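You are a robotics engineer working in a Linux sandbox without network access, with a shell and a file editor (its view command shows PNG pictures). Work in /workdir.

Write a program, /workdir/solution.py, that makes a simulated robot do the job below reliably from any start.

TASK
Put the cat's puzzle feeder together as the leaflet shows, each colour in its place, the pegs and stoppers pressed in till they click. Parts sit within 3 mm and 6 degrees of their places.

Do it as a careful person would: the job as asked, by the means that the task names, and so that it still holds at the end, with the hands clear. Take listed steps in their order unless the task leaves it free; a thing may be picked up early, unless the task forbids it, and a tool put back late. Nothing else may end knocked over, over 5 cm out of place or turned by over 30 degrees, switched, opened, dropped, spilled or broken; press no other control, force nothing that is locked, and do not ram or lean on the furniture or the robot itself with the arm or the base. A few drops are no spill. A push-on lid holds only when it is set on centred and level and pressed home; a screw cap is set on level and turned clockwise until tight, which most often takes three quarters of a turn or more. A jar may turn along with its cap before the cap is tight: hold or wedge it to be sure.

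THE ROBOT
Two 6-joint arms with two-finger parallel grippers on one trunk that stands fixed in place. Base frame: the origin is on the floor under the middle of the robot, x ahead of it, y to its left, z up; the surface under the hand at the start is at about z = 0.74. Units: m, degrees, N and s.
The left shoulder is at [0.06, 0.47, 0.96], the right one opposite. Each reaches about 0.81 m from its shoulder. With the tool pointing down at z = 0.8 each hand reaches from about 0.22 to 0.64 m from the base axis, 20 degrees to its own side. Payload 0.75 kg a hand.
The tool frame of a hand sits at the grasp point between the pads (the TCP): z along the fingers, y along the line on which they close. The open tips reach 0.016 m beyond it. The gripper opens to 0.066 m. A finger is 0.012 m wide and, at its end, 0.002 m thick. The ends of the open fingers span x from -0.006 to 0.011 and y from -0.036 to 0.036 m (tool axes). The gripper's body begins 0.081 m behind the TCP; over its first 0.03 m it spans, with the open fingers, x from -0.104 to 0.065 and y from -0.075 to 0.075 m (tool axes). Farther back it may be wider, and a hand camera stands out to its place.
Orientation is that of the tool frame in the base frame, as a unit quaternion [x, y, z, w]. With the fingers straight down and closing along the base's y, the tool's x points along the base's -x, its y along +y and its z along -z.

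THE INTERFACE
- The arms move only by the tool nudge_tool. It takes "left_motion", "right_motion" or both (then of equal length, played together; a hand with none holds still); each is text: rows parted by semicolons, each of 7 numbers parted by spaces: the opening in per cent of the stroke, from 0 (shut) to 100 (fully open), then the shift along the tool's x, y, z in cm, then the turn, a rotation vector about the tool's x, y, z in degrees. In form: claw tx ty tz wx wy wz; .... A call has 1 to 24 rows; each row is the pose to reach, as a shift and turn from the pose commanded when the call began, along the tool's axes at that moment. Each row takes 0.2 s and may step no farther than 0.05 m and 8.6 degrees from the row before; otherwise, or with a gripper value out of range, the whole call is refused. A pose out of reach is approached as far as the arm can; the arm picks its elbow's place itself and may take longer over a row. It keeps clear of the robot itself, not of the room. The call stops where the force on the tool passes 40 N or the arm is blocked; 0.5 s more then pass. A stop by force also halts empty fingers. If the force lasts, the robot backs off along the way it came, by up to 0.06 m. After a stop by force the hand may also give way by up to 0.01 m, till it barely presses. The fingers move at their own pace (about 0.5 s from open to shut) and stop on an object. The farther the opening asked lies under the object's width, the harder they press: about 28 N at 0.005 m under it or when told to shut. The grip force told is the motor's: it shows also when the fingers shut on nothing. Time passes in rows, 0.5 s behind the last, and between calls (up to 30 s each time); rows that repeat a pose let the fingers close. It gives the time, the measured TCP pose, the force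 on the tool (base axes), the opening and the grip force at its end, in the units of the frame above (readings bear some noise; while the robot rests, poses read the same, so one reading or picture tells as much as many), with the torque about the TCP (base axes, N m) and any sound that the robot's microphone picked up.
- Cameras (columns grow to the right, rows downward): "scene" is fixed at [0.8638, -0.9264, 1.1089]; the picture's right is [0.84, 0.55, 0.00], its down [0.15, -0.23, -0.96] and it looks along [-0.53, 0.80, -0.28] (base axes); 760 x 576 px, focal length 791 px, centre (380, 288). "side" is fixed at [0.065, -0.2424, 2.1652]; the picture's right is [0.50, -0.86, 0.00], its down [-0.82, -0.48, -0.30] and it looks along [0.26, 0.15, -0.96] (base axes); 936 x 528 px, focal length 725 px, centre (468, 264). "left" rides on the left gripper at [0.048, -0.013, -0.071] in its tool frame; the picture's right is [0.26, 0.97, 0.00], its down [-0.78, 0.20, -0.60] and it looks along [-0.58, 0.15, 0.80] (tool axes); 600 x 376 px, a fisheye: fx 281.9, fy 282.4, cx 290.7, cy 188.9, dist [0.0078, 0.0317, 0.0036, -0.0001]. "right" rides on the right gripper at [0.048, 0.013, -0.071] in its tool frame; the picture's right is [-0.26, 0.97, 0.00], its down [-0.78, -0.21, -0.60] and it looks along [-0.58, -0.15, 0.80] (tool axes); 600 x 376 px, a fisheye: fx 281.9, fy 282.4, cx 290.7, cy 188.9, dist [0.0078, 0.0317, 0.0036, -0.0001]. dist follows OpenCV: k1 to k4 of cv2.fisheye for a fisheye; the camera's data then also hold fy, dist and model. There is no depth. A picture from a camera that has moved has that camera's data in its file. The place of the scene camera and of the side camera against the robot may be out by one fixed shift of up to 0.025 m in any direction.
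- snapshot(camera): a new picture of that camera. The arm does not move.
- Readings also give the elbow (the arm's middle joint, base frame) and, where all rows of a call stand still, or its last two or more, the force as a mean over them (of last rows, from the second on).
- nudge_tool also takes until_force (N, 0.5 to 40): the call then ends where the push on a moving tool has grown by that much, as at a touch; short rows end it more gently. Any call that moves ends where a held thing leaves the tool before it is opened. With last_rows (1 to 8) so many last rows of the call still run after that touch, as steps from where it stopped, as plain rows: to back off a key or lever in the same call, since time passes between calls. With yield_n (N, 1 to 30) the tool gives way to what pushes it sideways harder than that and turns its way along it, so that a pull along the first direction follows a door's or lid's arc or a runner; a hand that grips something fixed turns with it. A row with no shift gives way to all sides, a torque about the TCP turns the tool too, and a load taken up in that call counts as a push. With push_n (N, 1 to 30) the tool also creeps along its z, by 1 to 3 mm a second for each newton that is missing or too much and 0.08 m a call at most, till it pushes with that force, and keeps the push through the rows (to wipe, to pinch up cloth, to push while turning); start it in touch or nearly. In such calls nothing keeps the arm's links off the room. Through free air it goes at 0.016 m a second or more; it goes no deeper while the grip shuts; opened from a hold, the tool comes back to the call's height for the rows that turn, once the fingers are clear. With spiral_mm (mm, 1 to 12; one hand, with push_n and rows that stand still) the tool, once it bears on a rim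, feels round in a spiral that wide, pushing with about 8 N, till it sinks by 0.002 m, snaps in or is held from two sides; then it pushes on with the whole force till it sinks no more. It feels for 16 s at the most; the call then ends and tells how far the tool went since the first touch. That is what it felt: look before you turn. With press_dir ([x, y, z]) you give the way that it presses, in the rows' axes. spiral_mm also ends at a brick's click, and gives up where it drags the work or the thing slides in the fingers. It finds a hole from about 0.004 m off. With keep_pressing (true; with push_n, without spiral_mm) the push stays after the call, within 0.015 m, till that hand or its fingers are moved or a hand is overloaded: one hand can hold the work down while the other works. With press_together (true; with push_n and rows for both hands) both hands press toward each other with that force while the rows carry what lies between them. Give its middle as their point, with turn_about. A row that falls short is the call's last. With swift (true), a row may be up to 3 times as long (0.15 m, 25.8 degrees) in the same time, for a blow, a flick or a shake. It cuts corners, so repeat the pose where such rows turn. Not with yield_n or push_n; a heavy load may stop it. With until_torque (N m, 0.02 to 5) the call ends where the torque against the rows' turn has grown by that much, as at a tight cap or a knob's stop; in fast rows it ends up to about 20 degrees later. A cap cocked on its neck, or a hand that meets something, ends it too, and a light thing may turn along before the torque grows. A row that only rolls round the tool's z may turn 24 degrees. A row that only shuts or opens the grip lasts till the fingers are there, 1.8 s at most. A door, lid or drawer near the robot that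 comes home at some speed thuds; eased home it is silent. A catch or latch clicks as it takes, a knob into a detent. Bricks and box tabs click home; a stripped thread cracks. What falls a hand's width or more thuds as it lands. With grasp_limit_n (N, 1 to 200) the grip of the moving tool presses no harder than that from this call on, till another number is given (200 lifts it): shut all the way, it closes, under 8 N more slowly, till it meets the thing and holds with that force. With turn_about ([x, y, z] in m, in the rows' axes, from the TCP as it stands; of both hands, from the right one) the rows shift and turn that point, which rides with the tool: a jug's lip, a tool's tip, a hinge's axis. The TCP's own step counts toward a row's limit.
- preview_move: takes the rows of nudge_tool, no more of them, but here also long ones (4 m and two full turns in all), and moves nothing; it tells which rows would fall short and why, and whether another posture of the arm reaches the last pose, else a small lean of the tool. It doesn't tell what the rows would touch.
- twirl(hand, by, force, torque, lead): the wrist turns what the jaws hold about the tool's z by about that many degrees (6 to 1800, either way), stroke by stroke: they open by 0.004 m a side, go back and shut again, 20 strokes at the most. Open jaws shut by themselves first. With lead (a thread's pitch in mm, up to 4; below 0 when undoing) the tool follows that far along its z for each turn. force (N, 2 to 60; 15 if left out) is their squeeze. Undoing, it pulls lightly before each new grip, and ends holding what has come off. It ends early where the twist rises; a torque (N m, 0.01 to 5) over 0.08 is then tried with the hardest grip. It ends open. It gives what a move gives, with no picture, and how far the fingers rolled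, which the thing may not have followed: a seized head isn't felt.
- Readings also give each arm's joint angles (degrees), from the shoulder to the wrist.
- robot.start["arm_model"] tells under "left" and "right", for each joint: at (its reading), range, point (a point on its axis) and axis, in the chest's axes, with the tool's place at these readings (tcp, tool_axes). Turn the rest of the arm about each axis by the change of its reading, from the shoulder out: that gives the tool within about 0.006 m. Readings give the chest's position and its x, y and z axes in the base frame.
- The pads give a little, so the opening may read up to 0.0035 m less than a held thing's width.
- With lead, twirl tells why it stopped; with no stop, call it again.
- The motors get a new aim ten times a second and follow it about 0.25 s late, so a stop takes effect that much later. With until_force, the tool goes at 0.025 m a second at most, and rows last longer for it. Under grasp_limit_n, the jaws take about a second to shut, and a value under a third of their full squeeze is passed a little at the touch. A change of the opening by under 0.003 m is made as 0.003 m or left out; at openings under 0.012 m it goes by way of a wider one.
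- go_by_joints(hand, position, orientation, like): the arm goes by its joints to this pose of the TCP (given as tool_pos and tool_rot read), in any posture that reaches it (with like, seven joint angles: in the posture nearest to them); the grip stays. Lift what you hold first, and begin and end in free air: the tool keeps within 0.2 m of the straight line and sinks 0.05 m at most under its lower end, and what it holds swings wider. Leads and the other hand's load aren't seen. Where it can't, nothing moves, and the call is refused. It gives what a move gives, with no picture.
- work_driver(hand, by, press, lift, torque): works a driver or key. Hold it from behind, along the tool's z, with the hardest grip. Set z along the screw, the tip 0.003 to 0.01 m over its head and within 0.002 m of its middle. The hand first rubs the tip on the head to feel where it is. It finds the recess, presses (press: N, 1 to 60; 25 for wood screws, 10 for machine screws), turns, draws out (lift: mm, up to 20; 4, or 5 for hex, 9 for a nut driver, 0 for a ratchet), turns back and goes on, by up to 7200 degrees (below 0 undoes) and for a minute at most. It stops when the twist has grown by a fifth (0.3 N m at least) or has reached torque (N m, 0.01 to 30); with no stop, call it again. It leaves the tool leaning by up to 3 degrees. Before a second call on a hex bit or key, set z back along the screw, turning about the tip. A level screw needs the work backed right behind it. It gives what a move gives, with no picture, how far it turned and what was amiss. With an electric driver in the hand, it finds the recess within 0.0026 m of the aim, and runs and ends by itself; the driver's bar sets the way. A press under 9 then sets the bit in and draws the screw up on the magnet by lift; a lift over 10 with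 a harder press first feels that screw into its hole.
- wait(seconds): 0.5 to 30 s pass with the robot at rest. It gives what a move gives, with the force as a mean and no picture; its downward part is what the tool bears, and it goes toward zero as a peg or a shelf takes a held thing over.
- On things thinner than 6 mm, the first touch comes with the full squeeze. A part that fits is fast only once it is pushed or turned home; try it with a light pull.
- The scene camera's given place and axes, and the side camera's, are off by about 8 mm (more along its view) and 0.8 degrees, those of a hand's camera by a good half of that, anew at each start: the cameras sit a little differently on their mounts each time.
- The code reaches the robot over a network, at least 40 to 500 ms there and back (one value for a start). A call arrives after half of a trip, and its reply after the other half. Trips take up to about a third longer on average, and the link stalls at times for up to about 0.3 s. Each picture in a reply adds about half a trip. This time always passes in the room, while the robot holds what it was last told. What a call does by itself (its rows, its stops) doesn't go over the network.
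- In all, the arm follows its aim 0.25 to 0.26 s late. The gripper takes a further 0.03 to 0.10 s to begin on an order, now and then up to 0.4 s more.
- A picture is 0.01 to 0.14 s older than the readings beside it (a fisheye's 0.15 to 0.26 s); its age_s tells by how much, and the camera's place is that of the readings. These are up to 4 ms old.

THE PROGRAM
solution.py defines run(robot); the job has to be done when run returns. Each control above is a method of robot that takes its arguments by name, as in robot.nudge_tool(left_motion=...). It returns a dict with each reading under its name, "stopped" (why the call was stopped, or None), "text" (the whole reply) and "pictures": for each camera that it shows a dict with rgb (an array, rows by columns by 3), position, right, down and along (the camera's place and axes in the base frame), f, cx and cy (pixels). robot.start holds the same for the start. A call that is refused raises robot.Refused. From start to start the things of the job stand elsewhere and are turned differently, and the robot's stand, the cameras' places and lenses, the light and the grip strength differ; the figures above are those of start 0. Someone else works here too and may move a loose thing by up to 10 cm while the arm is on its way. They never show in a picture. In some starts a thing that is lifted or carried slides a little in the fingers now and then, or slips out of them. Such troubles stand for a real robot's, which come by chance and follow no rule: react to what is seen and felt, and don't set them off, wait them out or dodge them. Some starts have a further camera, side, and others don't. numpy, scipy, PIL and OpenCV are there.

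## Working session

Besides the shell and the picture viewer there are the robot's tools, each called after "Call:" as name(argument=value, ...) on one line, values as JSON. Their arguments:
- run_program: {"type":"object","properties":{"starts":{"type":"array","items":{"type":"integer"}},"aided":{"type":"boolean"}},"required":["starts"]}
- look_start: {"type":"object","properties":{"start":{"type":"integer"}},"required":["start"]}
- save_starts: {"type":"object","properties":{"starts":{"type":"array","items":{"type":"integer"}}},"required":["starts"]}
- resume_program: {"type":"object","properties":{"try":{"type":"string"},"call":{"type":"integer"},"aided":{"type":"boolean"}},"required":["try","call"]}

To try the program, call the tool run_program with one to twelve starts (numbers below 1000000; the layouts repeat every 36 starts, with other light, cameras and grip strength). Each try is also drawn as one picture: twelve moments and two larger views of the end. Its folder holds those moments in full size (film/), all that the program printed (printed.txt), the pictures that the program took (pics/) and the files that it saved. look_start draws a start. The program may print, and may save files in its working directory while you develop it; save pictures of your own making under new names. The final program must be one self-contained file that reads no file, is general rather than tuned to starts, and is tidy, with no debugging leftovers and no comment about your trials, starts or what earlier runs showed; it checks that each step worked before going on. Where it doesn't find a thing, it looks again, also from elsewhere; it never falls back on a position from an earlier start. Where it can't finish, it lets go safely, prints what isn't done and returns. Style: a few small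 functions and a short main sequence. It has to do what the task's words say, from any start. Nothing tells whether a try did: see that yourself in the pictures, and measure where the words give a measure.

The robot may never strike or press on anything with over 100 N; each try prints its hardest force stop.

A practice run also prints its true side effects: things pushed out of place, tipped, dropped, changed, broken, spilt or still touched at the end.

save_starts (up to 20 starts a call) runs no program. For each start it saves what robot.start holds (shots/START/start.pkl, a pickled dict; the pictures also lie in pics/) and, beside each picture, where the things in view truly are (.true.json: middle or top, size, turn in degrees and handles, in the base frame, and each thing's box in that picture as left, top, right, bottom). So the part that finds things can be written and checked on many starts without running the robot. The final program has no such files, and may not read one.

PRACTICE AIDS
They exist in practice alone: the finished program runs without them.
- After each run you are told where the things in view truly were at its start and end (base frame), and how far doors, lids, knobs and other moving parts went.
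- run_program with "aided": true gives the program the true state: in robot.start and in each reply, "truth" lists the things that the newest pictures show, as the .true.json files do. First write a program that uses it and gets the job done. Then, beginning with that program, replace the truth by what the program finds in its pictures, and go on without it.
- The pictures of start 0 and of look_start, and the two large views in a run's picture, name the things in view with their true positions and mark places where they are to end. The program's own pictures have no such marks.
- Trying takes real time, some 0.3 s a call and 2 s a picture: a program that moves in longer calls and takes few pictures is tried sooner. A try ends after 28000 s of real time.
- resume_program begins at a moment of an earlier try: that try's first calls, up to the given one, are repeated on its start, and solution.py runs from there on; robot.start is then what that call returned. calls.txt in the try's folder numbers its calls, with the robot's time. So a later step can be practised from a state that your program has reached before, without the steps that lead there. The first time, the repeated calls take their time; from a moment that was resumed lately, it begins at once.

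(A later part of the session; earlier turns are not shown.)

```bash
cd /workdir; cat src/p5_plan.py src/p6_cell.py
```

```text
# ---------------------------------------------------------------- parts and grasps

@dataclass(eq=False)
class Kind:
    """A kind of part. Its goals lie in the base's frame, its racks in the mat's; it rests with one of ups upward."""
    name: str
    shape: Shape
    paint: tuple
    turns: np.ndarray
    ups: list
    grasps: list
    goals: list
    entry: float
    racks: list = field(default_factory=list)
    clicks: bool = False


@dataclass(eq=False)
class Part:
    kind: Kind
    pose: np.ndarray
    goal: object = None
    score: float = 0.0
    failures: int = 0


@dataclass(eq=False)
class Grasp:
    pose: np.ndarray
    width: float
    cost: float = 0.0


def pinches(width, depth, leans, *points, turn=np.eye(4)):
    """Grasps that close along the turned y axis, with the tips depth past a point (y, z, cost)."""
    return [Grasp(shift((0, y, z)) @ turn @ aim((0, 0, 0), 0, lean) @ shift(depth * Z - TIP), width, cost)
            for y, z, cost in points for lean in leans]


def places(spots, z):
    return [shift((*spot, z)) for spot in spots]


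ROUND, HALF = spin(2, np.arange(0, 360, 15) * DEG), spin(2, np.array([0, np.pi]))
UP, DOWN, X_UP, Y_UP, ACROSS = np.eye(4), spin(0, np.pi), spin(1, -np.pi / 2), spin(0, np.pi / 2), spin(2, np.pi / 2)
STEEP, SIDEWAYS, BELOW = np.arange(-60, 61, 10), np.array([-120, -105, -90, -75, 75, 90, 105, 120]), np.array([-150, 150, 180])
SLANT = np.r_[STEEP, -55, -45, 45, 55, SIDEWAYS]
KIT = [
    Kind("post", POST, (50, 0.06, 0.27, 0, 85), HALF, [X_UP, Y_UP],
         pinches(0.022, 0.003, SLANT, (0, 0.052, 0), (0, 0.07, 0.4)) + pinches(0.022, 0.003, SIDEWAYS, (0, 0.025, 0.4))
         + pinches(0.014, 0.004, SLANT, (0, 0.05, 0.1), turn=ACROSS),
         places(POST_HOLES, 0.008), 0.014, places([(-0.365, 0.025), (-0.305, 0.025)], 0)),
    Kind("drum", DRUM, (-63, 0.06, 1, 0, 300), np.vstack([ROUND, DOWN @ ROUND]), [X_UP],
         pinches(0.038, 0.008, np.arange(40, 141, 10), (0, 0, 0), (0, 0.022, 0.6), (0, -0.022, 0.6)),
         [shift((-0.075, 0.06, 0.0715)) @ X_UP], 0.0235),
    Kind("stopper", STOPPER, (25, -0.035, 0.11, 0, 90), HALF, [X_UP, Y_UP, DOWN],
         pinches(0.0214, 0.001, np.r_[SLANT, BELOW], (0, 0.007, 0))
         + pinches(0.0136, 0.001, np.r_[SLANT, BELOW], (0, 0.007, 0), turn=ACROSS)
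         + pinches(0.0128, 0.001, np.r_[SIDEWAYS, BELOW], (0, -0.008, 0.5), turn=ACROSS),
         places(POST_HOLES, 0.093), 0.014, clicks=True),
    Kind("tall peg", TALL, (152, 0.08, 1, 0, 300), ROUND, [X_UP],
         pinches(0.018, 0.004, SLANT, (0, 0.034, 0)) + pinches(0.018, 0.004, SIDEWAYS, (0, 0.012, 0.2)),
         places(TALL_HOLES, DECK), 0.013, places(PEG_RACK, 0.014), True),
    Kind("short peg", SHORT, (52, 0.27, 1, 85, 300), ROUND, [X_UP],
         pinches(0.018, 0.004, SLANT, (0, 0.018, 0)) + pinches(0.018, 0.004, SIDEWAYS, (0, 0.005, 0.3))
         + pinches(0.0096, 0.003, SIDEWAYS, (0, -0.008, 0.8)),
         places(SHORT_HOLES, DECK), 0.013, places(PEG_RACK, 0.014), True),
    Kind("fence", FENCE, (213, 0.1, 1, 0, 300), HALF, [X_UP],
         pinches(0.006, 0.004, SLANT, (0, 0.025, 0), (0.02, 0.024, 0.6), (-0.02, 0.024, 0.6), turn=ACROSS)
         + pinches(0.04, 0.0015, (-20, 0, 20), (0, 0.02, 1), turn=X_UP @ ACROSS),
         places(FENCE_SLOTS, 0.008), 0.014, places([(u, -0.085) for u in (0.244, 0.29, 0.336)], 0)),
    Kind("well", WELL, (50, -0.025, 0.08, 70, 300), ROUND, [UP, spin(0, 0.6), X_UP, DOWN],
         pinches(0.044, 0.002, SLANT, (0, 0.022, 0)) + pinches(0.044, 0.002, np.r_[SIDEWAYS, BELOW], (0, 0.008, 0.3)),
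         places(RECESSES, 0.008), 0.014),
    *[Kind(name + " cover", COVER, (hue, dull, 1, 0, 300), ROUND, [UP, spin(0, 0.6), spin(0, 2.3)],
           pinches(0.0154, 0.002, STEEP, (0, 0.02, 0)) + pinches(0.048, 0.003, np.r_[SIDEWAYS, BELOW], (0, 0.009, 0.8)),
           places([spot], 0.031), 0.007)
      for name, hue, dull, spot in zip(("red", "yellow", "blue"), (31, 80, 252), (0.16, 0.17, 0.1), RECESSES)]]


def rests(kind):
    """The ways in which a kind may lie, flat or leaning, without those that look alike."""
    leans = twist(np.c_[np.zeros((5, 3)), [0, 0.4, -0.4, 0, 0], [0, 0, 0, 0.4, -0.4], np.zeros(5)])
    poses = (ROUND[:, None, None] @ leans[:, None] @ np.array(kind.ups)).reshape(-1, 4, 4)
    sides = (poses[:, None] @ kind.turns)[..., :3, 0]
    looks = np.c_[poses[:, :3, 2], np.einsum("nki,nkj->nij", sides, sides).reshape(-1, 9) / len(kind.turns)]
    return poses[np.unique((looks * 9.7).round(), axis=0, return_index=True)[1]]


def hand(opening):
    """Groups of spheres (x, y, z, radius) that cover the hand, with more room the farther they lie from the tips."""
    tip = np.array([(x, y, 0.0155, 0) for y in (0, 0.0023) for x in (-0.0013, 0.0036, 0.0084)])
    root = np.array([(x, y, -0.05, 0.002) for x, y in ((-0.025, 0.0085), (0, 0.0085), (0.0215, 0.0085),
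                                                       (-0.025, 0.0185), (0, 0.027), (0.0215, 0.031))])
    slices = [np.vstack(some) for some in np.split(np.array([tip + t * (root - tip) for t in np.linspace(0, 1, 12) ** 1.4]), 4)]
    finger = [group + [0, opening / 2, 0, 0] for group in (*slices, grid([-0.015, 0.018], [0.018], [-0.056, -0.074], [0.015]))]
    return finger + [group * [1, -1, 1, 1] for group in finger] + [
        grid([-0.012, 0.012], np.linspace(-0.06, 0.06, 7), [-0.097], [0.02]),
        grid([-0.089, -0.066, -0.04], [-0.012, 0.012], [-0.1, -0.122], [0.021]),
        grid([0.048], [-0.014, 0.014], [-0.083, -0.1], [0.022]), grid([0], [0], [-0.145, -0.2], [0.045])]


def hand_hulls(tool, opening):
    return np.array([np.c_[Shape.SIDES, -(group[:, :3] @ Shape.SIDES.T + group[:, 3:]).max(0)] for group in hand(opening)]) @ inv(tool)


def gaps(tools, spheres, hulls):
    """The gap between the spheres, carried by each tool pose, and each convex body: (poses, bodies)."""
    points, radius = carry(tools, spheres[:, :3]).astype(np.float32), spheres[:, 3].astype(np.float32)
    out = np.ones((len(tools), len(hulls)))
    for i in np.flatnonzero((outside(hulls, tools[:, :3, 3] - 0.08 * tools[:, :3, 2]) < 0.2).any(1)):
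        out[:, i] = (outside(hulls[i].astype(np.float32), points.reshape(-1, 3)).reshape(len(tools), -1) - radius).min(1)
    return out


def crowding(gap, scale=0.003):
    return np.where(gap.min(-1) > -scale, np.exp(-np.maximum(gap, -scale) / scale).sum(-1), np.inf)


def strain(q):
    """What joint angles cost: nothing in the middle of their ranges, too much beyond them."""
    room = np.minimum(q - LIMITS[0], LIMITS[1] - q)
    return np.where(room.min(-1) > 0, np.exp(-np.maximum(room, 0) / np.radians([5, 5, 15, 20, 10, 8])).sum(-1), np.inf)


BACK, LIFT, SLACKS = 0.05, 0.04, (0.016, 0.008)


def stances(arm, kind, T, grasps, hulls):
    """For each grasp of a part at T, the best of its like ways: the cost, the tool's pose and the opening."""
    tools = T @ kind.turns @ np.array([grasp.pose for grasp in grasps])[:, None]
    cost = ((np.arccos(np.clip(-tools[..., 2, 2], -1, 1)) / (70 * DEG)) ** 2 + 4 * tools[..., 2, 1] ** 2
            + np.where((tools[..., 2, 2] < -0.1) & (abs(tools[..., 2, 1]) < 0.65), 0, np.inf))
    ok = np.isfinite(cost)
    q = arm.joints(np.array([tools[ok], tools[ok] @ shift(-BACK * Z), shift(LIFT * Z) @ tools[ok]]))
    cost[ok] += strain(q).max(0) + np.where(abs(q - q[0]).max((0, 2)) < 40 * DEG, 0, np.inf)
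    widths = np.array([grasp.width for grasp in grasps])
    crowd, opening = np.full(cost.shape, np.inf), np.zeros(cost.shape)
    for width, (extra, slack) in product(set(widths), enumerate(SLACKS)):
        ok = np.isfinite(cost) & (widths == width)[:, None] & (crowd > 0.5 * extra)
        if ok.any():
            spheres = np.vstack(hand(min(width + slack, STROKE)))
            value = 2 * crowding(gaps(tools[ok], spheres, hulls)) + 0.5 * extra
            opening[ok], crowd[ok] = np.where(value < crowd[ok], width + slack, opening[ok]), np.minimum(value, crowd[ok])
    best = np.arange(len(grasps)), np.argmin(cost + crowd, 1)
    return (cost + crowd)[best] + [grasp.cost for grasp in grasps], tools[best], np.minimum(opening[best], STROKE)


# ---------------------------------------------------------------- the work cell

LIKELY, SURE = 0.5, 0.68


class Cell:
    """The two arms and all that is known about the table."""
    GROUND = Shape(block(0, 0, 3, 3, -0.2, TABLE))
    BENCH = Shape(block(-0.08, 0, 0.5, 1.6, 0.7, 0.835))

    def __init__(self, robot):
        self.robot, self.rig, self.parts, self.views, self.leaflet = robot, Rig(), [], [], None
        self.arms = [Arm(robot, self.rig, side) for side in (-1, 1)]
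        self.oriented, self.lost_at = False, None

    def complain(self, trouble):
        pass

    def fixtures(self):
        hulls = [self.GROUND.hulls, MAT.hulls, BASE.bounds(self.rig.base)] if self.oriented else [self.GROUND.hulls]
        return np.vstack(hulls + ([] if self.leaflet is None else [LEAFLET.bounds(self.leaflet)]))

    def things(self, *but):
        for arm in self.arms:
            if arm.held:
                arm.held.pose = arm.tool() @ arm.grip
        for part in self.parts:
            if part.goal is not None:
                part.pose = self.rig.base @ part.goal
        return np.vstack([BASE.hulls[:0]] + [part.kind.shape.bounds(part.pose) for part in self.parts if part not in but])

    def obstacles(self, *but):
        return np.vstack([self.fixtures(), self.BENCH.bounds(self.rig.robot), self.things(*but)])

    def snap(self, arm):
        return self.robot.snapshot(camera=arm.name)["pictures"][arm.name]

    def look(self, arm):
        view = View(self.snap(arm), arm)
        view.lost = self.rig.register(view, np.vstack([self.things(), self.other(arm).hulls()]))
        return view

    def route(self, arm, start, end):
        """Joint readings from start to end, arched up and drawn in as far as the scene calls for."""
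        spheres, hulls = np.vstack(hand(arm.width)), np.vstack([self.obstacles(arm.held), self.other(arm).hulls()])
        if arm.held:
            spheres = np.vstack([spheres, np.c_[carry(arm.grip, arm.held.kind.shape.samples), np.zeros(40)]])
        t, best = np.linspace(0, 1, 25)[:, None], (-np.inf, None)
        need = np.minimum(0.035, gaps(arm.tool(np.array([start, end])), spheres, hulls).min(1))
        need = np.minimum(0.03, np.minimum(need[0] + 0.1 * t, need[1] + 0.1 * (1 - t)))[:, 0] - 0.004
        for rise, tuck in ((0, 0), (4, 0), (8, 0), (14, 0), (14, 12), (22, 10), (30, 25), (45, 35)):
            arch = np.minimum(1, 6 * np.minimum(t, 1 - t)) * np.radians([0, -rise - tuck / 2, tuck, 0, 0, 0])
            path = start + np.clip(1.2 * t - 0.1 if rise else t, 0, 1) * (end - start) + arch
            room = (gaps(arm.tool(path), spheres, hulls).min(1) - need).min()
            best = max(best, (room, path[[2, 4, 12, 20, 22, 24]] if rise else path[[12, 24]]), key=lambda one: one[0])
            if room > 0:
                break
        return list(best[1])

    def park(self, arm):
        self.travel(arm, solve_arm(arm.side, aim((0.3, 0.48 * arm.side, 1.03), 0)))

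    def travel(self, arm, end, opening=None):
        arm.follow(self.route(arm, arm.q, end) + [end], opening)

    def other(self, arm):
        return self.arms[self.arms[0] is arm]

    def use(self, arm):
        """Gets the other arm out of the way."""
        other = self.other(arm)
        if links(other.side, other.q)[1][1, 3] * other.side < 0.44:
            self.park(other)

    def viewpoint(self, arm, target, distance, heading=90):
        """The joint readings and their cost for a clear view of the target, looking toward about that heading."""
        headings, leans = grid(np.arange(0, 360, 15), np.arange(-15, 50, 10)).T
        tools = spin(2, headings * DEG) @ spin(1, np.pi - leans * DEG)
        tools = shift(target) @ tools @ shift(-arm.mount[:3, 3] - distance * unit(np.array([-0.26, 0.04 * arm.side, 1])))
        q = arm.joints(tools)
        cost = strain(q) + ((leans + 10) / 45) ** 2 + (1 - np.cos((headings - heading) * DEG)) + 0.1 * norm(q - arm.q)
        cost += crowding(gaps(tools, np.vstack(hand(STROKE)), self.obstacles()) - 0.025, 0.02)
        return cost.min(), q[cost.argmin()]

    def look_at(self, target, distance, heading=90):
        cost, q, arm = min(((*self.viewpoint(arm, target, distance, heading), arm) for arm in self.arms), key=lambda one: one[0])
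        if np.isfinite(cost):
            self.use(arm)
            self.travel(arm, q, STROKE)
            return self.look(arm)

    def orient(self):
        """Finds each camera's mount, the base and the mat, and with them each arm's first calibration."""
        for arm in self.arms:
            arm.anchor()
        for arm in self.arms:
            self.use(arm)
            pictures = [self.robot.start["pictures"][arm.name]]
            for x, y, heading in ((0.33, 0.1, -20), (0.28, 0.05, -10), (0.42, 0.12, -15), (0.36, 0.2, -50), (0.3, 0.14, 0)):
                self.travel(arm, solve_arm(arm.side, aim((x, y * arm.side, 1.01), heading * arm.side, -6)), STROKE)
                pictures.append(self.snap(arm))
                arm.mount = find_mount(pictures, arm)[0]
                if self.place_view(View(pictures[-1], arm)):
                    break
            else:
                raise Trouble("the base was not found")

    def place_view(self, view):
        spots = grid(np.arange(0.26, 0.64, 0.012), np.arange(-0.24, 0.2, 0.012), np.arange(0, 360, 6) * DEG)
        T, found = sweep(BASE, self.rig.robot @ flat_pose(*spots.T, MAT_HEIGHT), [view],
                         np.array([0.01, 0.01, 0.015, 0.08, 0.08, 0.05]), (7, 5, 3.5, 2.5, 1.5))
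        if found.share < 0.7 or found.hits.sum() < 170:
            return False
        base = self.rig.base if self.oriented else flat_pose(*planar(T))
        view.pose = base @ inv(T) @ view.pose
        if not self.oriented:
            spots = grid(*(base[:2, 3:] + np.arange(-0.14, 0.141, 0.008)), np.arange(-12, 13, 2) * DEG)
            T, found = sweep(MAT, flat_pose(*spots.T), [view], np.array([5, 5, 1, 3, 3, 15]) * 1e-3, (5, 3.5, 2.5, 1.5))
            if found.share < 0.6 or found.hits.sum() < 120:
                return False
            back = inv(flat_pose(*planar(T)))
            view.pose, self.rig.robot, self.oriented = back @ view.pose, back @ self.rig.robot, True
            self.rig.state[Rig.BOARD] = planar(back @ base)
        self.rig.adopt(view)
        view.lost = self.rig.register(view, self.things())
        self.views.append(view)
        return True

    def find_leaflet(self):
        spots = grid(np.arange(-0.35, 0.35, 0.015), np.arange(0.13, 0.36, 0.01), np.arange(-30, 31, 3) * DEG)
        T, found = sweep(LEAFLET, flat_pose(*spots.T) @ LEAN, self.views, np.array([10, 4, 6, 5, 20, 20]) * 1e-3, (5, 3.5, 2.5, 1.5))
        self.leaflet = T
        return found

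    def balance(self, arm):
        """Sets the camera's white balance by the mat."""
        spots, tones = grid(np.arange(-0.41, 0.41, 0.01), np.arange(-0.165, 0.135, 0.01), [0]), []
        for view in (view for view in self.views if view.arm is arm):
            points = carry(inv(view.pose), spots)
            seen = view.sees(points, self.fixtures()[2:] @ view.pose)
            tones.append(view.sample(view.rgb, view.project(points)[None])[0][seen])
        arm.gains = np.array([92, 104, 109]) / np.median(np.vstack(tones), 0)

    def hiding(self, *but):
        """What may hide a part, as a function of the view."""
        hulls = np.vstack([self.fixtures()[1:], self.things(*but)])
        return lambda view: hulls @ view.pose

    def unexplained(self, view):
        """The part of the picture that shows neither the fingers, the leaflet nor a known part."""
        mask, camera = view.clear.copy(), inv(view.pose)
        for shape, T in [(LEAFLET, self.leaflet)] + [(part.kind.shape, part.pose) for part in self.parts]:
            points = carry(camera @ T, shape.points)
            if points[:, 2].max() > 0:
                view.blot(mask, points[cv2.convexHull(view.project(points).astype(np.float32), returnPoints=False)[:, 0]]
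                          if shape is not LEAFLET else points)
        return mask

    def best_views(self, views, point, most=4):
        local = [carry(inv(view.pose), point[None]) for view in views]
        hide = self.fixtures()[-1:]
        ranked = [(norm(p)[0] ** 2 / p[0, 2], i) for i, p in enumerate(local) if views[i].sees(p, hide @ views[i].pose)[0]]
        return [views[i] for _, i in sorted(ranked)[:most]]

    def terrain(self):
        """The height of the fixtures' tops, as a function of points."""
        spots, hulls = grid(np.arange(-0.7, 0.7, 0.002), np.arange(-0.3, 0.4, 0.002), [0]), self.fixtures()[:-1]
        heights = np.max([np.where(outside(hull[None, :12], spots)[0] < 0, -hull[12, 3], TABLE) for hull in hulls], 0).reshape(700, 350)
        return lambda p: heights[np.clip((p[..., 0] * 500 + 350.5).astype(int), 0, 699), np.clip((p[..., 1] * 500 + 150.5).astype(int), 0, 349)]

    def guesses(self, kind, spot, views, masks, ground):
        """The few resting poses near a spot that best cover the kind's paint and meet edges."""
        shape, square = kind.shape, grid(np.arange(-2, 3), np.arange(-2, 3), [0])
        poses = shift(spot + 0.17 * shape.radius * square) @ rests(kind)[:, None] @ shift(-shape.middle)
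        rim = carry(poses, shape.samples)
        poses[..., 2, 3] += (ground(rim) - rim[..., 2]).max(-1)
        inner = carry(poses, shape.middle + 0.9 * (shape.samples - shape.middle))
        fill, ranked = painted(kind.paint, inner.reshape(len(poses), -1, 3), views, masks).reshape(inner.shape[:3]).mean(-1), []
        for i in np.argsort(-fill.max(1))[:90]:
            near, edges, count = shift(0.0015 * square) @ poses[i, fill[i].argmax()], 0, 10
            for view, camera in ((view, inv(view.pose)) for view in views[:3]):
                outline = view.outline(shape, camera @ near[12], 0.015)
                edges, count = edges + view.match(outline, camera @ near, 1.5), count + outline[2].sum()
            ranked.append((edges.max() / count * np.sqrt(fill[i].max()), near[edges.argmax()]))
        return [T for _, T in sorted(ranked, key=lambda one: -one[0])[:4]]

    def weigh(self, kind, T, views, masks, sigma=(2, 2, 2, 100, 100, 100), blurs=(2.5, 1.5)):
        """Fits a part's outline near T and rates it by its edges and its paint."""
        T, found = fit_pose(kind.shape, T, views, np.array(sigma) * 1e-3, shift(carry(T, kind.shape.middle[None])[0]),
                            self.hiding(), blurs=blurs, gap=0.008)
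        points = carry(T, kind.shape.middle + 0.85 * (kind.shape.samples - kind.shape.middle))
        fill = np.average(painted(kind.paint, points[None], views, masks)[0], weights=1e-3 + (outside(self.fixtures(), points) > 0).all(0))
        part = Part(kind, T, score=found.share * fill ** 0.25)
        part.info = (found.share, fill, found.counts.sum())
        return part

    def search(self, kind, views):
        """Adds the missing parts of a kind that the views show."""
        missing, ground = len(kind.goals) - sum(part.kind is kind for part in self.parts), self.terrain()
        masks = {view: self.unexplained(view) for view in views}
        spots = grid(np.linspace(-0.62, 0.62, 310), np.arange(-0.2, 0.38, 0.004), [0]).reshape(310, -1, 3)
        spots[..., 2] = ground(spots) + np.ptp(kind.shape.corners, axis=0).min() / 2
        heat, blur = painted(kind.paint, spots, views, masks.values()), kind.shape.radius / 0.016
        heat[(outside(MAT.hulls[1:, :12], spots.reshape(-1, 3)) < 0.004).any(0).reshape(heat.shape)] *= 0.4
        heat = cv2.GaussianBlur(heat, (0, 0), blur) - 1.3 * cv2.GaussianBlur(heat, (0, 0), 3 * blur)
        peaks = (heat == cv2.dilate(heat, np.ones((5, 5)))) & (heat > 0.04)
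        peaks = list(spots[peaks][np.argsort(-heat[peaks])][:2 * missing + 4])
        found = []
        for i, spot in enumerate([carry(T, kind.shape.middle[None])[0] for T in kind.racks] + peaks):
            near = self.best_views(views, spot)
            blots = [masks[view] for view in near]
            if near and i < len(kind.racks):
                found.append(self.weigh(kind, kind.racks[i], near, blots, (1, 1, 1, 10, 10, 10), ()))
            elif near and sum(part.score > SURE for part in self.apart(found)) < missing:
                found += [self.weigh(kind, T, near, blots) for T in self.guesses(kind, spot, near, blots, ground)]
        self.found = self.apart(found)
        self.parts += [part for part in self.apart(found) if part.score > LIKELY][:missing]

    def apart(self, found):
        """The best of the found parts that don't run into each other or into known ones."""
        kept = []
        for part in sorted(found, key=lambda one: -one.score):
            hulls = np.vstack([self.things()] + [other.kind.shape.bounds(other.pose) for other in kept])
            shape = part.kind.shape
            core = carry(part.pose, shape.middle + 0.7 * (shape.samples - shape.middle))
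            if (outside(hulls, core) < 0).any(0).mean() < 0.1:
                kept.append(part)
        return kept
```

```bash
cd /workdir; cat src/p7_route.py src/p8_work.py
```

```text
# ---------------------------------------------------------------- planning

@dataclass
class Leg:
    """One hand's share of a move: where it takes the part and, for a hand-over, where it then holds it out."""
    arm: Arm
    grasp: Grasp
    tool: np.ndarray
    opening: float
    offer: np.ndarray = None


class Stop:
    """A pose of a part, with what it costs each arm to hold it there by each grasp."""

    def __init__(self, arms, kind, T, hulls, rest=0.0, only=None):
        self.arms, self.kind, self.pose, self.rest = arms, kind, T, rest
        self.ways = {arm: stances(arm, kind, T, kind.grasps, hulls) for arm in arms if only in (None, arm)}
        self.cost = np.array([self.ways[arm][0] if arm in self.ways else np.full(len(kind.grasps), np.inf) for arm in arms])

    def leg(self, index):
        i, k = np.unravel_index(index, self.cost.shape)
        _, tools, openings = self.ways[self.arms[i]]
        return Leg(self.arms[i], self.kind.grasps[k], tools[k], openings[k])


def spare_places(cell, part):
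    """Poses in which the part may be put down for a while: free racks, and clear spots near and between the arms."""
    kind, things = part.kind, cell.things(part)
    poses = [T for T in kind.racks if (outside(things, carry(T, kind.shape.samples)) > 0).all()]
    spots = grid(np.arange(-0.52, 0.53, 0.01), np.arange(-0.14, 0.18, 0.01), [0.006])
    rim = outside(MAT.hulls[:1, :12], spots)[0]
    room = np.minimum(outside(np.vstack([cell.fixtures()[2:], things]), spots).min(0), abs(rim) + 0.01) - kind.shape.radius
    spots[:, 2] = np.where(rim < 0, 0, TABLE)
    for y in (-0.4, 0, 0.4):
        liking = np.minimum(room, 0.05) * 5 - norm(spots - carry(cell.rig.robot, np.array([[0.45, y, MAT_HEIGHT]]))) - 9 * (room < 0.006)
        for up in kind.ups[:2 if kind.turns is HALF else 1]:
            down = shift(-carry(up, kind.shape.corners)[:, 2].min() * Z - carry(up, kind.shape.middle[None])[0] * [1, 1, 0]) @ up
            poses += list(shift(spots[liking.argmax()]) @ ROUND[::24 if up is UP else 3] @ down)
    return poses


def hand_overs(cell, here, onward, hulls):
    """Ways to pass the part to the other hand: their cost and their legs."""
    for index in np.argsort(here.cost, axis=None)[:40:5]:
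        first = here.leg(index)
        other = cell.other(first.arm)
        for lean, roll in product((45, 70), range(-135, 180, 45)):
            offer = cell.rig.robot @ aim((0.42, 0, MAT_HEIGHT + 0.16), -75 * first.arm.side, lean, roll)
            cost = here.cost.flat[index] + strain(first.arm.joints(offer)) + 3
            if np.isfinite(cost):
                both = np.vstack([hulls, hand_hulls(offer, first.grasp.width)])
                air = Stop(cell.arms, here.kind, offer @ inv(first.grasp.pose), both, only=other)
                choice, cost = np.argmin(air.cost + onward), cost + (air.cost + onward).min()
                if np.isfinite(cost):
                    yield cost, [replace(first, offer=offer), air.leg(choice)]


def plan(cell, parts, goal):
    """Chooses a part and its next move: the part, the legs, and the stops it may go to with their cost to the goal."""
    kind, options = parts[0].kind, []
    for part in parts:
        hulls = cell.obstacles(part)
        here, end = Stop(cell.arms, kind, part.pose, hulls), Stop(cell.arms, kind, goal, hulls)
        options.append((min((here.cost + end.cost).min(), 6) + here.cost.min() + part.failures, len(options), part, here, end, hulls))
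    _, _, part, here, end, hulls = min(options)
    stops = [end] + [Stop(cell.arms, kind, T, hulls, 100) for T in spare_places(cell, part)]
    for stop in stops[1:] * 2:
        stop.rest = min(stop.rest, 2 + min((stop.cost + after.cost).min() + after.rest for after in stops))
    onward = np.min([stop.cost + stop.rest for stop in stops], 0)
    ways = [((here.cost + onward).min(), [here.leg(np.argmin(here.cost + onward))])]
    if ways[0][0] > 7:
        ways += hand_overs(cell, here, onward, hulls)
    cost, legs = min(ways, key=lambda way: way[0])
    if cost > 100:
        part.failures += 1
        raise Trouble(f"no way to move the {kind.name}")
    cell.note = (cost, here.cost.min(), end.cost.min(), (here.cost + end.cost).min())
    return part, legs, stops
# ---------------------------------------------------------------- finding

SEARCH_ORDER = [KIT[i] for i in (0, 5, 1, 7, 8, 9, 3, 4, 6, 2)]


def missing(cell):
    return [kind for kind in SEARCH_ORDER if sum(part.kind is kind for part in cell.parts) < len(kind.goals)]


def survey(cell, spots, distance, heading=90):
    """Looks at the spots in turn and adds the missing parts that show."""
    for spot in spots:
        view = cell.look_at(np.array([*spot, 0]), distance, heading)
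        cell.views += [view] if view else []
    for view in cell.views:
        cell.rig.register(view, cell.things())
    if not cell.parts:
        cell.find_leaflet()
        for arm in cell.arms:
            cell.balance(arm)
    for kind in missing(cell):
        cell.search(kind, cell.views)
        for view in cell.views:
            view.maps = {key: image for key, image in view.maps.items() if key != kind.paint}


def zigzag(us, vs):
    return [(u, v) for i, u in enumerate(us) for v in vs[::(-1) ** i]]


def find_parts(cell, kind):
    """Looks for a part of the kind: first round the place where one was lost, then all over from ever new sides."""
    near, cell.lost_at = cell.lost_at, None
    rounds = [(zigzag((-0.13, -0.38), (-0.14, -0.03, 0.08)) + zigzag((0.13, 0.38), (0.08, -0.03, -0.14)), 0.28, 90),
              (zigzag((-0.45, -0.27), (-0.12, 0.1)) + [(0, -0.14), (0, 0.14)] + zigzag((0.27, 0.45), (0.1, -0.12)), 0.22, 45)]
    if near is not None:
        rounds.insert(0, ([near[:2] + (0, -0.03), near[:2] + (0, 0.05)], 0.24, 90))
    for spots, distance, heading in rounds:
        if not any(part.kind is kind and part.goal is None for part in cell.parts):
            survey(cell, spots, distance, heading)


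def centre(part):
    return carry(part.pose, part.kind.shape.middle[None])[0]


def offset(kind, A, B):
    """How far apart (m) and how far turned (degrees) two poses of a part are, but for its symmetry."""
    turn = Rotation.from_matrix((inv(A) @ B @ kind.turns)[:, :3, :3]).magnitude().min()
    tilt = np.arccos(min(1, abs(A[:3, 2] @ B[:3, 2]) if len(kind.turns) > len(ROUND) else A[:3, 2] @ B[:3, 2]))
    return norm(carry(A, kind.shape.middle[None]) - carry(B, kind.shape.middle[None]))[0], (turn if kind.turns is HALF else tilt) / DEG


def laid_flat(cell, kind, T):
    """The pose in which a part would rest squarely on what is under it, if T is near to one."""
    homes = [home for home in kind.racks + [cell.rig.base @ goal for goal in kind.goals] if np.less(offset(kind, home, T), (0.003, 6)).all()]
    ups = np.vstack([Z, -Z, X, -X, Y, -Y] if kind.turns is HALF else [Z, -Z, unit(T[2, :3] * [1, 1, 0])]) @ T[:3, :3].T
    lean, middle = np.cross(ups[ups[:, 2].argmax()], Z), shift(carry(T, kind.shape.middle[None])[0])
    flat = middle @ twist([0, 0, 0, *lean]) @ inv(middle) @ T
    rim = carry(flat, kind.shape.points)
    rise = homes[0][2, 3] - flat[2, 3] if homes else (cell.terrain()(rim) - rim[:, 2]).max()
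    return shift(rise * Z) @ flat if norm(lean) < 0.11 and abs(rise) < 0.003 else None


def recheck(cell, part, views):
    """Refits a resting part in fresh views and tries other poses near it. Returns whether it shows."""
    kind = part.kind
    cell.parts.remove(part)
    masks = [cell.unexplained(view) for view in views]
    best = cell.weigh(kind, part.pose, views, masks, (2, 2, 1, 50, 50, 70), (3.5, 2.5, 1.5))
    if best.score < 0.75:
        others = [cell.weigh(kind, T, views, masks) for T in cell.guesses(kind, centre(part), views, masks, cell.terrain())]
        best = max([best] + cell.apart(others), key=lambda one: one.score + 0.06 * (one is best))
    flat = laid_flat(cell, kind, best.pose)
    if flat is not None:
        flat = cell.weigh(kind, flat, views, masks, (1, 1, 0.08, 1.5, 1.5, 30), ())
        best = flat if flat.score > best.score - 0.08 else best
    cell.checked = best
    cell.parts.append(part)
    if best.score > LIKELY:
        part.pose, part.score = best.pose, best.score
    return best.score > LIKELY


def make_sure(cell, part, view):
    """Rechecks a part in this view, else from farther off. One that doesn't show is forgotten."""
    views = [view]
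    if not recheck(cell, part, views):
        views = [view for view in (cell.look_at(centre(part), 0.19, heading) for heading in (45, 135)) if view] or views
        if not recheck(cell, part, views):
            forget(cell, part, views)


def forget(cell, part, views=()):
    cell.parts.remove(part)
    cell.views, cell.lost_at = list(views), centre(part)
    raise Trouble(f"the {part.kind.name} isn't where it was")


# ---------------------------------------------------------------- handling

def feel_grip(cell, arm, view):
    """Measures how the held part lies in the fingers: near to how it was taken, unless it has plainly slid."""
    bare, shape = View(view.picture, arm, False), arm.held.kind.shape
    bare.pose, planes = arm.mount, faces(FINGER[0]) @ shift(-arm.width / 2 * Y)
    fingers = np.array([planes, planes * [1, -1, 1, 1]]) @ arm.mount
    (T, found), (slid, other) = (
        fit_pose(shape, arm.first_grip, [bare], np.array(sigma) * 1e-3, shift(TIP), lambda _: fingers, blurs=blurs, gap=0.008, trust=trust)
        for sigma, blurs, trust in (((0.7, 0.3, 0.7, 15, 20, 15), (2.5, 1.5), 0.1), ((3, 0.5, 3, 40, 150, 40), (6, 4, 2.5, 1.5), 0.02)))
    cell.slid = other.share - found.share
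    if other.share > found.share + 0.1:
        arm.first_grip, T, found = slid, slid, other
    arm.grip = T
    return found


def close_on(cell, part, leg, tool):
    """Goes in from the stand-off and shuts the fingers on the part."""
    arm = leg.arm
    arm.creep(tool @ shift(-0.02 * Z))
    arm.creep(tool @ shift(-0.006 * Z))
    arm.step(tool)
    grip = inv(arm.tool()) @ part.pose
    arm.squeeze(0)
    if not -0.004 < arm.width - leg.grasp.width < 0.002:
        let_go(arm, leg.opening)
        part.failures += 1
        raise Trouble(f"the fingers missed the {part.kind.name}")
    arm.grip = arm.first_grip = shift(-(grip @ inv(part.pose) @ tool @ shift(TIP))[1, 3] * Y) @ grip


def take(cell, part, leg):
    arm, before = leg.arm, part.pose
    cell.use(arm)
    cell.travel(arm, arm.joints(leg.tool @ shift(-BACK * Z)), leg.opening)
    there = arm.q
    make_sure(cell, part, cell.look(arm))
    far, turned = offset(part.kind, before, part.pose)
    if far > 0.008 or turned > 20:
        raise Trouble(f"the {part.kind.name} lies otherwise")
    if arm.q is not there and abs(arm.q - there).max() > DEG:
        cell.use(arm)
        cell.travel(arm, there, leg.opening)
        cell.look(arm)
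    close_on(cell, part, leg, follow_part(part, before, leg.tool))
    arm.held, part.goal, cell.views = part, None, []
    arm.glide(shift(LIFT * Z) @ arm.tool())
    check_hold(cell, arm)


def follow_part(part, before, tool):
    """The tool's pose for a part that turned out to lie a little otherwise; round parts don't turn it about their axis."""
    middle = shift(part.kind.shape.middle)
    step = untwist(inv(before @ middle) @ part.pose @ middle)
    step[5] *= part.kind.turns is HALF
    return before @ middle @ twist(step) @ inv(before @ middle) @ tool


def check_hold(cell, arm):
    """Looks at the held part and the scene behind it."""
    if arm.width < 0.002:
        raise Trouble(f"the {arm.held.kind.name} slipped out")
    feel_grip(cell, arm, cell.look(arm))


def pass_on(cell, part, first, second):
    giver, taker, kind = first.arm, second.arm, part.kind
    cell.travel(giver, giver.joints(first.offer))
    check_hold(cell, giver)
    hulls = np.vstack([cell.obstacles(part), giver.hulls()])
    (cost,), (tool,), (opening,) = stances(taker, kind, part.pose, [second.grasp], hulls)
    if not np.isfinite(cost):
        raise Trouble(f"the {kind.name} can't be passed on")
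    cell.travel(taker, taker.joints(tool @ shift(-BACK * Z)), opening)
    view, before = cell.look(taker), part.pose
    part.pose, found = fit_pose(kind.shape, before, [view], np.array([2, 2, 2, 20, 20, 20]) * 1e-3, shift(centre(part)),
                                lambda view: giver.hulls() @ view.pose, blurs=(5, 3.5, 2.5, 1.5), gap=0.008, trust=0.1)
    cell.passed = (view, found, before)
    close_on(cell, part, replace(second, opening=opening), follow_part(part, before, tool))
    giver.held, taker.held = None, part
    let_go(giver, first.opening)
    cell.park(giver)
    check_hold(cell, taker)


def let_go(arm, opening):
    arm.squeeze(opening)
    arm.glide(arm.tool() @ shift(-BACK * Z))


class Placing:
    """Lowers a held part onto a pose, which it enters from that height above."""

    def __init__(self, cell, arm, target, entry):
        self.cell, self.arm, self.target, self.entry = cell, arm, target, entry
        corners = arm.held.kind.shape.corners
        depth = corners @ target()[2, :3]
        self.foot = corners[depth < depth.min() + 0.0015].mean(0)

    def at(self):
        return carry(self.arm.grip, self.foot[None])[0]

    def tool(self, height, aside=np.eye(4)):
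        """The tool's pose with the part this high over its place, and moved aside about its foot."""
        foot = shift(carry(self.target(), self.foot[None])[0])
        return shift(height * Z) @ foot @ aside @ inv(foot) @ self.target() @ inv(self.arm.grip)

    def height(self):
        return self.arm.miss(self.tool(0), self.at())[2]

    def line_up(self, aside=np.eye(4)):
        """Comes down to just over the rim in ever smaller steps, so that the joints keep their direction."""
        self.arm.creep(self.tool(self.entry + 0.008, aside))
        check_hold(self.cell, self.arm)
        for gap in (0.005, 0.003, 0.002, 0.0012):
            if self.arm.creep(self.tool(self.entry + gap, aside), self.at()) < 0.0005 and gap < 0.004:
                break

    def enter(self, aside):
        self.line_up(aside)
        self.arm.step(self.tool(self.entry - 0.004, aside))
        self.arm.step(self.tool(0, aside) if self.height() < self.entry - 0.002 else self.tool(self.entry - 0.007, aside))
        return self.height() < self.entry - 0.004

    def press(self, forces):
        """Presses ever harder till it clicks, and eases off."""
        self.arm.sounds = ""
        for force in forces:
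            self.arm.step(self.tool(0), -force * Z, self.at())
            if "snap" in self.arm.sounds:
                break
        self.arm.step(self.tool(0.0005))
        return "snap" in self.arm.sounds


def hover(cell, arm, stops, place):
    """Carries the held part over the best stop that its grip allows. Returns the placing, the opening and whether that is the goal."""
    part, kind, hulls = arm.held, arm.held.kind, cell.obstacles(arm.held)
    ways = [stances(arm, kind, stop.pose, [Grasp(inv(arm.grip), arm.width + 0.002)], hulls) for stop in stops]
    best = np.argmin([way[0][0] + stop.rest for way, stop in zip(ways, stops)])
    (_, (tool,), (opening,)), stop = ways[best], stops[best]
    entry = kind.entry if best == 0 or any(stop.pose is T for T in kind.racks) else 0
    turn = inv(stop.pose) @ tool @ arm.grip
    cell.travel(arm, arm.joints(shift((entry + 0.025) * Z) @ tool))
    check_hold(cell, arm)
    return Placing(cell, arm, lambda: (place() if best == 0 else stop.pose) @ turn, entry), opening, best == 0


def put(cell, arm, stops, goal):
    part, kind = arm.held, arm.held.kind
    placing, opening, final = hover(cell, arm, stops, lambda: cell.rig.base @ goal)
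    if placing.entry:
        if not any(placing.enter(shift((*aside, 0))) for aside in np.array([(0, 0), (0, 0), (1, 0), (-1, 0), (0, 1), (0, -1)]) * 1e-3):
            raise Trouble(f"the {kind.name} won't go in")
        clicked = placing.press((4, 8, 12, 16) if final and kind.clicks else (2,))
    else:
        arm.creep(placing.tool(0.006))
        arm.step(placing.tool(-0.001))
    arm.held, part.pose = None, placing.target()
    let_go(arm, opening)
    make_sure(cell, part, cell.look(arm))
    far, turned = offset(kind, placing.target(), part.pose)
    cell.note = (final, far, turned)
    if final and (clicked if kind.clicks else far < 0.003 and turned < 6):
        part.goal = goal


def recover(cell):
    for arm in cell.arms:
        if arm.held:
            cell.things()
            arm.held = None
            let_go(arm, arm.width + 0.01)


def fit_part(cell, kind, goal):
    """Brings one part of the kind to the goal."""
    for _ in range(4):
        try:
            find_parts(cell, kind)
            parts = [part for part in cell.parts if part.kind is kind and part.goal is None]
            if not parts:
                raise Trouble(f"no {kind.name} was found")
            part, legs, stops = plan(cell, parts, cell.rig.base @ goal)
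            take(cell, part, legs[0])
            if legs[1:]:
                pass_on(cell, part, *legs)
            put(cell, legs[-1].arm, stops, goal)
            if part.goal is goal:
                return True
        except Trouble as trouble:
            cell.complain(trouble)
            recover(cell)
    return False


def run(robot):
    cell = Cell(robot)
    cell.orient()
    cell.find_leaflet()
    shoulders = carry(cell.rig.robot, np.array([[0.06, 0.47, 0.96], [0.06, -0.47, 0.96]]))
    for kind in KIT:
        for goal in sorted(kind.goals, key=lambda T: -norm(shoulders - (cell.rig.base @ T)[:3, 3]).min()):
            if not fit_part(cell, kind, goal):
                print("not done:", kind.name)
    for arm in cell.arms:
        cell.park(arm)
```

```bash
cd /workdir; cat dev/exp1.py dev/hooks.py dev/hook.py dev/mk.sh dev/show.py dev/v3.py
```

```text
LIMIT = 1300
def run(robot):
    import os
    st = int(os.getcwd().split('start')[-1])
    cell = Cell(robot); cell.orient(); cell.find_leaflet()
    kind = KIT[(0, 5, 6)[st // 36 % 3]]; goal = kind.goals[-1 if kind is KIT[5] else 0]
    find_parts(cell, kind)
    part, legs, stops = plan(cell, [p for p in cell.parts if p.kind is kind], cell.rig.base @ goal)
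    take(cell, part, legs[0]); arm = legs[0].arm
    P, opening, final = hover(cell, arm, stops, lambda: cell.rig.base @ goal)
    half = {'post': (0.0069, 0.0109), 'fence': (0.003, 0.035), 'well': (0.0155, 0.0155)}[kind.name]
    tilt = np.radians({'post': (7, 5), 'fence': (7, 3), 'well': (5, 5)}[kind.name]); back = np.array({'post': (1.5, 1.5), 'fence': (1, 2), 'well': (1.5, 1.5)}[kind.name]) * 1e-3
    def straight(o):
        return P.enter(shift(o))
    def spiral(o):
        P.line_up(shift(o)); d = -arm.tool()[2, :3]
        stopped = arm.call(robot.nudge_tool, **{arm.name + '_motion': '0 0 0 0 0 0 0;0 0 0 0 0 0 0'}, push_n=4, spiral_mm=4, press_dir=d.tolist())
        arm.anchor(); return P.height() < P.entry - 0.004
    def tilted(o):
        c = np.array([*half, 0]); s = np.array([*back, 0])
        def A(k, off): return shift(o + off + c) @ twist([0, 0, 0, -k * tilt[1], k * tilt[0], 0]) @ shift(-c)
        P.line_up(A(1, -s))
        arm.step(P.tool(P.entry - 0.003, A(1, -s)))
        push = np.array([0.8, 0.8, -0.5])
        arm.step(P.tool(P.entry - 0.003, A(1, 0.3 * s)), push, P.at())
        arm.step(P.tool(P.entry - 0.004, A(0, 0.3 * s)), push, P.at())
        arm.step(P.tool(P.entry - 0.007, A(0, 0 * s)))
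        return P.height() < P.entry - 0.004
    offs = [(0, 0), (.8, 0), (-.8, 0), (0, .8), (0, -.8), (1.6, 0), (-1.6, 0), (0, 1.6), (0, -1.6)]
    for f, some in ((straight, offs + offs[:1]), (tilted, offs[:1] + offs[5:]), (spiral, offs[5:])):
        out = ''
        for o in some:
            log('--', f.__name__, o)
            try: ok = f(np.array([*o, 0]) * 1e-3)
            except Trouble as t: log('TROUBLE', t); ok = False
            log('   ->', ok); out += '+' if ok else '-'
            arm.glide(shift((P.entry + 0.012 - P.height()) * Z) @ arm.tool()); check_hold(cell, arm)
        print(kind.name, f.__name__, out)
"Logging wrappers; patches the globals of solution.py."
import time, pickle, os, traceback, numpy as np, cv2, re
np.set_printoptions(linewidth=200,precision=1,suppress=True)
class Out(BaseException): pass
class Spy:
    def __init__(s,robot): s.r=robot; s.start=robot.start; s.Refused=robot.Refused; s.f=open('log.pkl','wb'); s.n=0; s.last=robot.start; s.on=lambda *a:0; s.put('start',{},robot.start)
    def put(s,m,k,r):
        r=dict(r); r['pictures']={c:{a:b for a,b in p.items() if a!='rgb'} for c,p in r.get('pictures',{}).items()}
        pickle.dump((m,k,r),s.f); s.f.flush()
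    def __getattr__(s,name):
        fn=getattr(s.r,name)
        def call(**k):
            r=fn(**k); s.n+=1; s.last=r; s.put(name,k,r); s.on(name,k,r); return r
        return call
def install(G):
    F=open('trace.txt','w'); S={}; os.makedirs('v',exist_ok=True); inv,carry,untwist=G['inv'],G['carry'],G['untwist']; MM=np.repeat([1e3,57.3],3)
    def log(*a): print('%4d'%S['spy'].n,*a,file=F,flush=True)
    G['log']=log
    def wrap(owner,name,before=None,after=None):
        old=owner.get(name) if isinstance(owner,dict) else getattr(owner,name,None)
        if old is None: return
        def new(*a,**k):
            t=before(*a,**k) if before else None
            r=old(*a,**k)
            if after: after(r,t,*a,**k)
            return r
        owner.__setitem__(name,new) if isinstance(owner,dict) else setattr(owner,name,new)
    def shot(tag,view,items):
        im=cv2.resize(view.rgb,None,fx=2,fy=2,interpolation=cv2.INTER_CUBIC); cell=S['cell']
        for shape,T,col,gap in [(G['BASE'],cell.rig.base,(0,255,255),.02),(G['MAT'],np.eye(4),(0,255,0),.03)]+[(a,b,(255,0,255),.012) for a,b in items]:
            C=inv(view.pose)@T
            for u in view.project(carry(C,view.outline(shape,C,gap)[0])): cv2.circle(im,tuple(int(x) for x in ((u+.5)*2-.5)*16),14,col,-1,cv2.LINE_AA,4)
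        cv2.imwrite('v/%04d_%s.jpg'%(S['spy'].n,tag),im[...,::-1])
    def on(name,k,r):
        if time.time()-S['t']>G.get('LIMIT',1500) or os.path.exists('/tmp/stop'): raise Out()
        extra=[l for l in r['text'].split('\n') if not re.match(r'(time_s|left_|right_|chest|left joints allow|right joints allow|stops so far)',l) and l.strip()]
        if extra and name!='snapshot': log('   TEXT',' | '.join(extra)[:300])
    def lean(T): return '%.0f'%(np.degrees(np.arccos(-T[2,2]))*(1 if T[2,0]<0 else -1))
    def save(tag):
        c=S['cell']; K=G['KIT']
        pickle.dump(dict(n=S['spy'].n,rig=c.rig.__dict__,leaflet=c.leaflet,parts=[(K.index(p.kind),p.pose,None if p.goal is None else [g is p.goal for g in p.kind.goals].index(True),p.score) for p in c.parts],
            arms=[dict(mount=a.mount,gains=a.gains,opening=a.opening,order=a.order,bias=a.bias,grip=a.grip,q=a.q,width=a.width,held=c.parts.index(a.held) if a.held else None) for a in c.arms]),open('v/%04d_%s.pkl'%(S['spy'].n,tag),'wb'))
    Cell,Arm=G['Cell'],G['Arm']
    wrap(Cell,'__init__',after=lambda r,t,c,robot:S.update(cell=c))
    def complain(c,t): log('TROUBLE',t); S['T'].append('%d:%s'%(S['spy'].n,str(t)[:28]))
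    Cell.complain=complain
    wrap(Cell,'look',after=lambda v,t,c,a:(S.update(view=v),(v.lost or v.fit.share<.6) and log('   look',v.fit.hits,v.fit.counts,'LOST'*len(v.lost))))
    wrap(G,'survey',after=lambda r,t,c,*a:log('survey',len(c.views),' '.join('%s%d'%(p.kind.name[:2],100*p.score) for p in c.parts),'missing',[k.name for k in G['missing'](c)]))
    wrap(G,'fit_part',before=lambda c,k,g:(log('=====',k.name,g[:3,3]*1e3),S.update(n0=S['spy'].n))[0],after=lambda r,t,c,k,g:(log('DONE' if r else 'FAILED',k.name,S['spy'].n-S['n0']),S['R'].append(k.name[:2]+('' if r else '!'))))
    wrap(G,'plan',before=lambda *a:save('plan'),after=lambda r,t,c,*a:log('plan',G['centre'](r[0])*1e3,'up',r[0].pose[2,:3],' > '.join('%s w%.0f o%.0f lean %s'%(l.arm.name,l.grasp.width*1e3,l.opening*1e3,lean(l.tool)) for l in r[1]),np.array(c.note)))
    old=G['recheck']
    def recheck(c,p,views,*a,**k):
        T=p.pose
        try: return old(c,p,views,*a,**k)
        finally:
            b=c.checked; log('  recheck %.2f'%b.score,np.array(b.info)*[100,100,1],np.array(G['offset'](p.kind,T,b.pose))*[1e3,1]); shot('check',views[-1],[(p.kind.shape,b.pose)])
    G['recheck']=recheck
    wrap(G,'close_on',after=lambda r,t,c,p,l,tool:log('  closed w%.1f'%(l.arm.width*1e3),'miss',untwist(inv(tool)@l.arm.tool())*MM))
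    def grip(f,old,c,a,v,*x,**k):
        at=G['shift'](G['TIP']); log('  grip %d/%d w%.1f'%(f.hits.sum(),f.counts.sum(),a.width*1e3),untwist(inv(at)@a.grip@inv(old)@at)*MM,'slid %.2f reg %d/%d'%(c.slid,v.fit.hits.sum(),v.fit.counts.sum())); shot('grip',v,[(a.held.kind.shape,v.pose@inv(a.mount)@a.grip)])
    wrap(G,'feel_grip',before=lambda c,a,*x,**k:a.grip,after=grip)
    wrap(G,'put',after=lambda r,t,c,*a:log('  put',np.array(c.note)*[1,1e3,1]))
    wrap(G,'hover',after=lambda r,t,c,a,*x:(S.update(ins=r[0]),log('  insert entry %.0f lean %s q'%(r[0].entry*1e3,lean(r[0].tool(0))),(a.q*57.3).round())))
    wrap(G,'let_go',before=lambda *a:S.pop('ins',0))
    def sent(r,t,a,*x,**k):
        p=S.get('ins')
        if p and p.arm is a and a.held:
            log('     at',a.miss(p.tool(p.entry),p.at())*1e3,untwist(a.tool()@inv(p.tool(0)))[3:]*57.3,'F',np.array(S['spy'].last[a.name+'_contact_force']).round())
    wrap(Arm,'go',after=sent); G['sent']=sent
    def passed(r,t,c,p,*a):
        v,f,T=c.passed; log('  passed %d/%d'%(f.hits.sum(),f.counts.sum()),f.x*MM); shot('pass',v,[(p.kind.shape,G['shift'](carry(T,p.kind.shape.middle[None])[0])@G['twist'](f.x)@G['shift'](-carry(T,p.kind.shape.middle[None])[0])@T)])
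    wrap(G,'pass_on',after=passed)
    real=G['run']
    def run(robot):
        S.update(spy=Spy(robot),T=[],R=[],t=time.time()); S['spy'].on=on; t=time.time()
        try: real(S['spy'])
        except Out: print('OUT')
        except Exception: log(traceback.format_exc()); print('CRASH',traceback.format_exc()[-300:])
        print(' '.join(S['R']),'| calls',S['spy'].n,'troubles',len(S['T']),'real %.0f cpu %.0f'%(time.time()-t,time.process_time()))
    return run


# ======== development hooks
import sys as _sys, time as _time, pickle as _pickle, os as _os, traceback as _tb, functools as _ft
_sys.path.insert(0, '/workdir/dev')
import hooks as _hooks
run = _hooks.install(globals())
cd /workdir; cat src/p*.py > dev/core.py
[ "$1" = sol ] && cat dev/core.py $2 dev/hook.py > solution.py
true
"show.py run cols crop n... : sheet of the hook's pictures (first at or after call n); crop f=full, c=centre"
import sys,glob,cv2,numpy as np
from sheet import sheet
run,cols,crop=sys.argv[1],int(sys.argv[2]),sys.argv[3]; ims=[]; lab=[]
for a in sys.argv[4:]:
    if ':' in a: run,a=a.split(':')
    F=sorted(glob.glob(glob.glob(f'/workdir/runs/{run}')[0]+'/v/*.jpg')); f=[f for f in F if int(f.split('/')[-1][:4])>=int(a)][0]
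    im=cv2.imread(f)[...,::-1]; lab.append(f.split('/')[-1][:-4])
    ims.append(cv2.resize(im,(600,376),interpolation=cv2.INTER_AREA) if crop=='f' else im[90:690,330:830] if crop=='c' else cv2.resize(im[90:690,330:830],None,fx=.6,fy=.6,interpolation=cv2.INTER_AREA))
sheet(ims,'/workdir/pics/a.png',cols,labels=lab)
"Plans whole jobs offline on detected parts."
from u9 import *
def lean(T): return np.degrees(np.arccos(-T[2,2]))*(1 if T[2,0]<0 else -1)
for run in (sys.argv[1:] or RUNS):
    c=cached(run); c.parts=[Part(KIT[i],T,score=s) for i,T,s in pickle.load(open(f'/tmp/parts_{run}.pkl','rb'))]; t=time.time(); line=run[9:]
    sh=carry(c.rig.robot,np.array([[.06,.47,.96],[.06,-.47,.96]]))
    for kind in KIT:
        line+=' |'+kind.name[:2]
        for g in sorted(kind.goals,key=lambda g:-norm(sh-(c.rig.base@g)[:3,3]).min()):
            goal=c.rig.base@g; line+=' '
            for hop in range(4):
                P=[p for p in c.parts if p.kind is kind and p.goal is None]
                if not P: line+='none'; break
                try: part,legs,T=plan(c,P,goal)
                except Trouble as e: line+='FAIL'; part=P[0]; T=goal; legs=[]
                line+='>'.join(l.arm.name[0].upper() for l in legs)+('%.0f'%c.note[0] if hop==0 else '')+('' if T is goal else 'r' if any(T is r for r in kind.racks) else 'd'); part.pose=T
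                if T is goal: part.goal=g; break
    print(line,'%.0fs'%(time.time()-t),flush=True)
```

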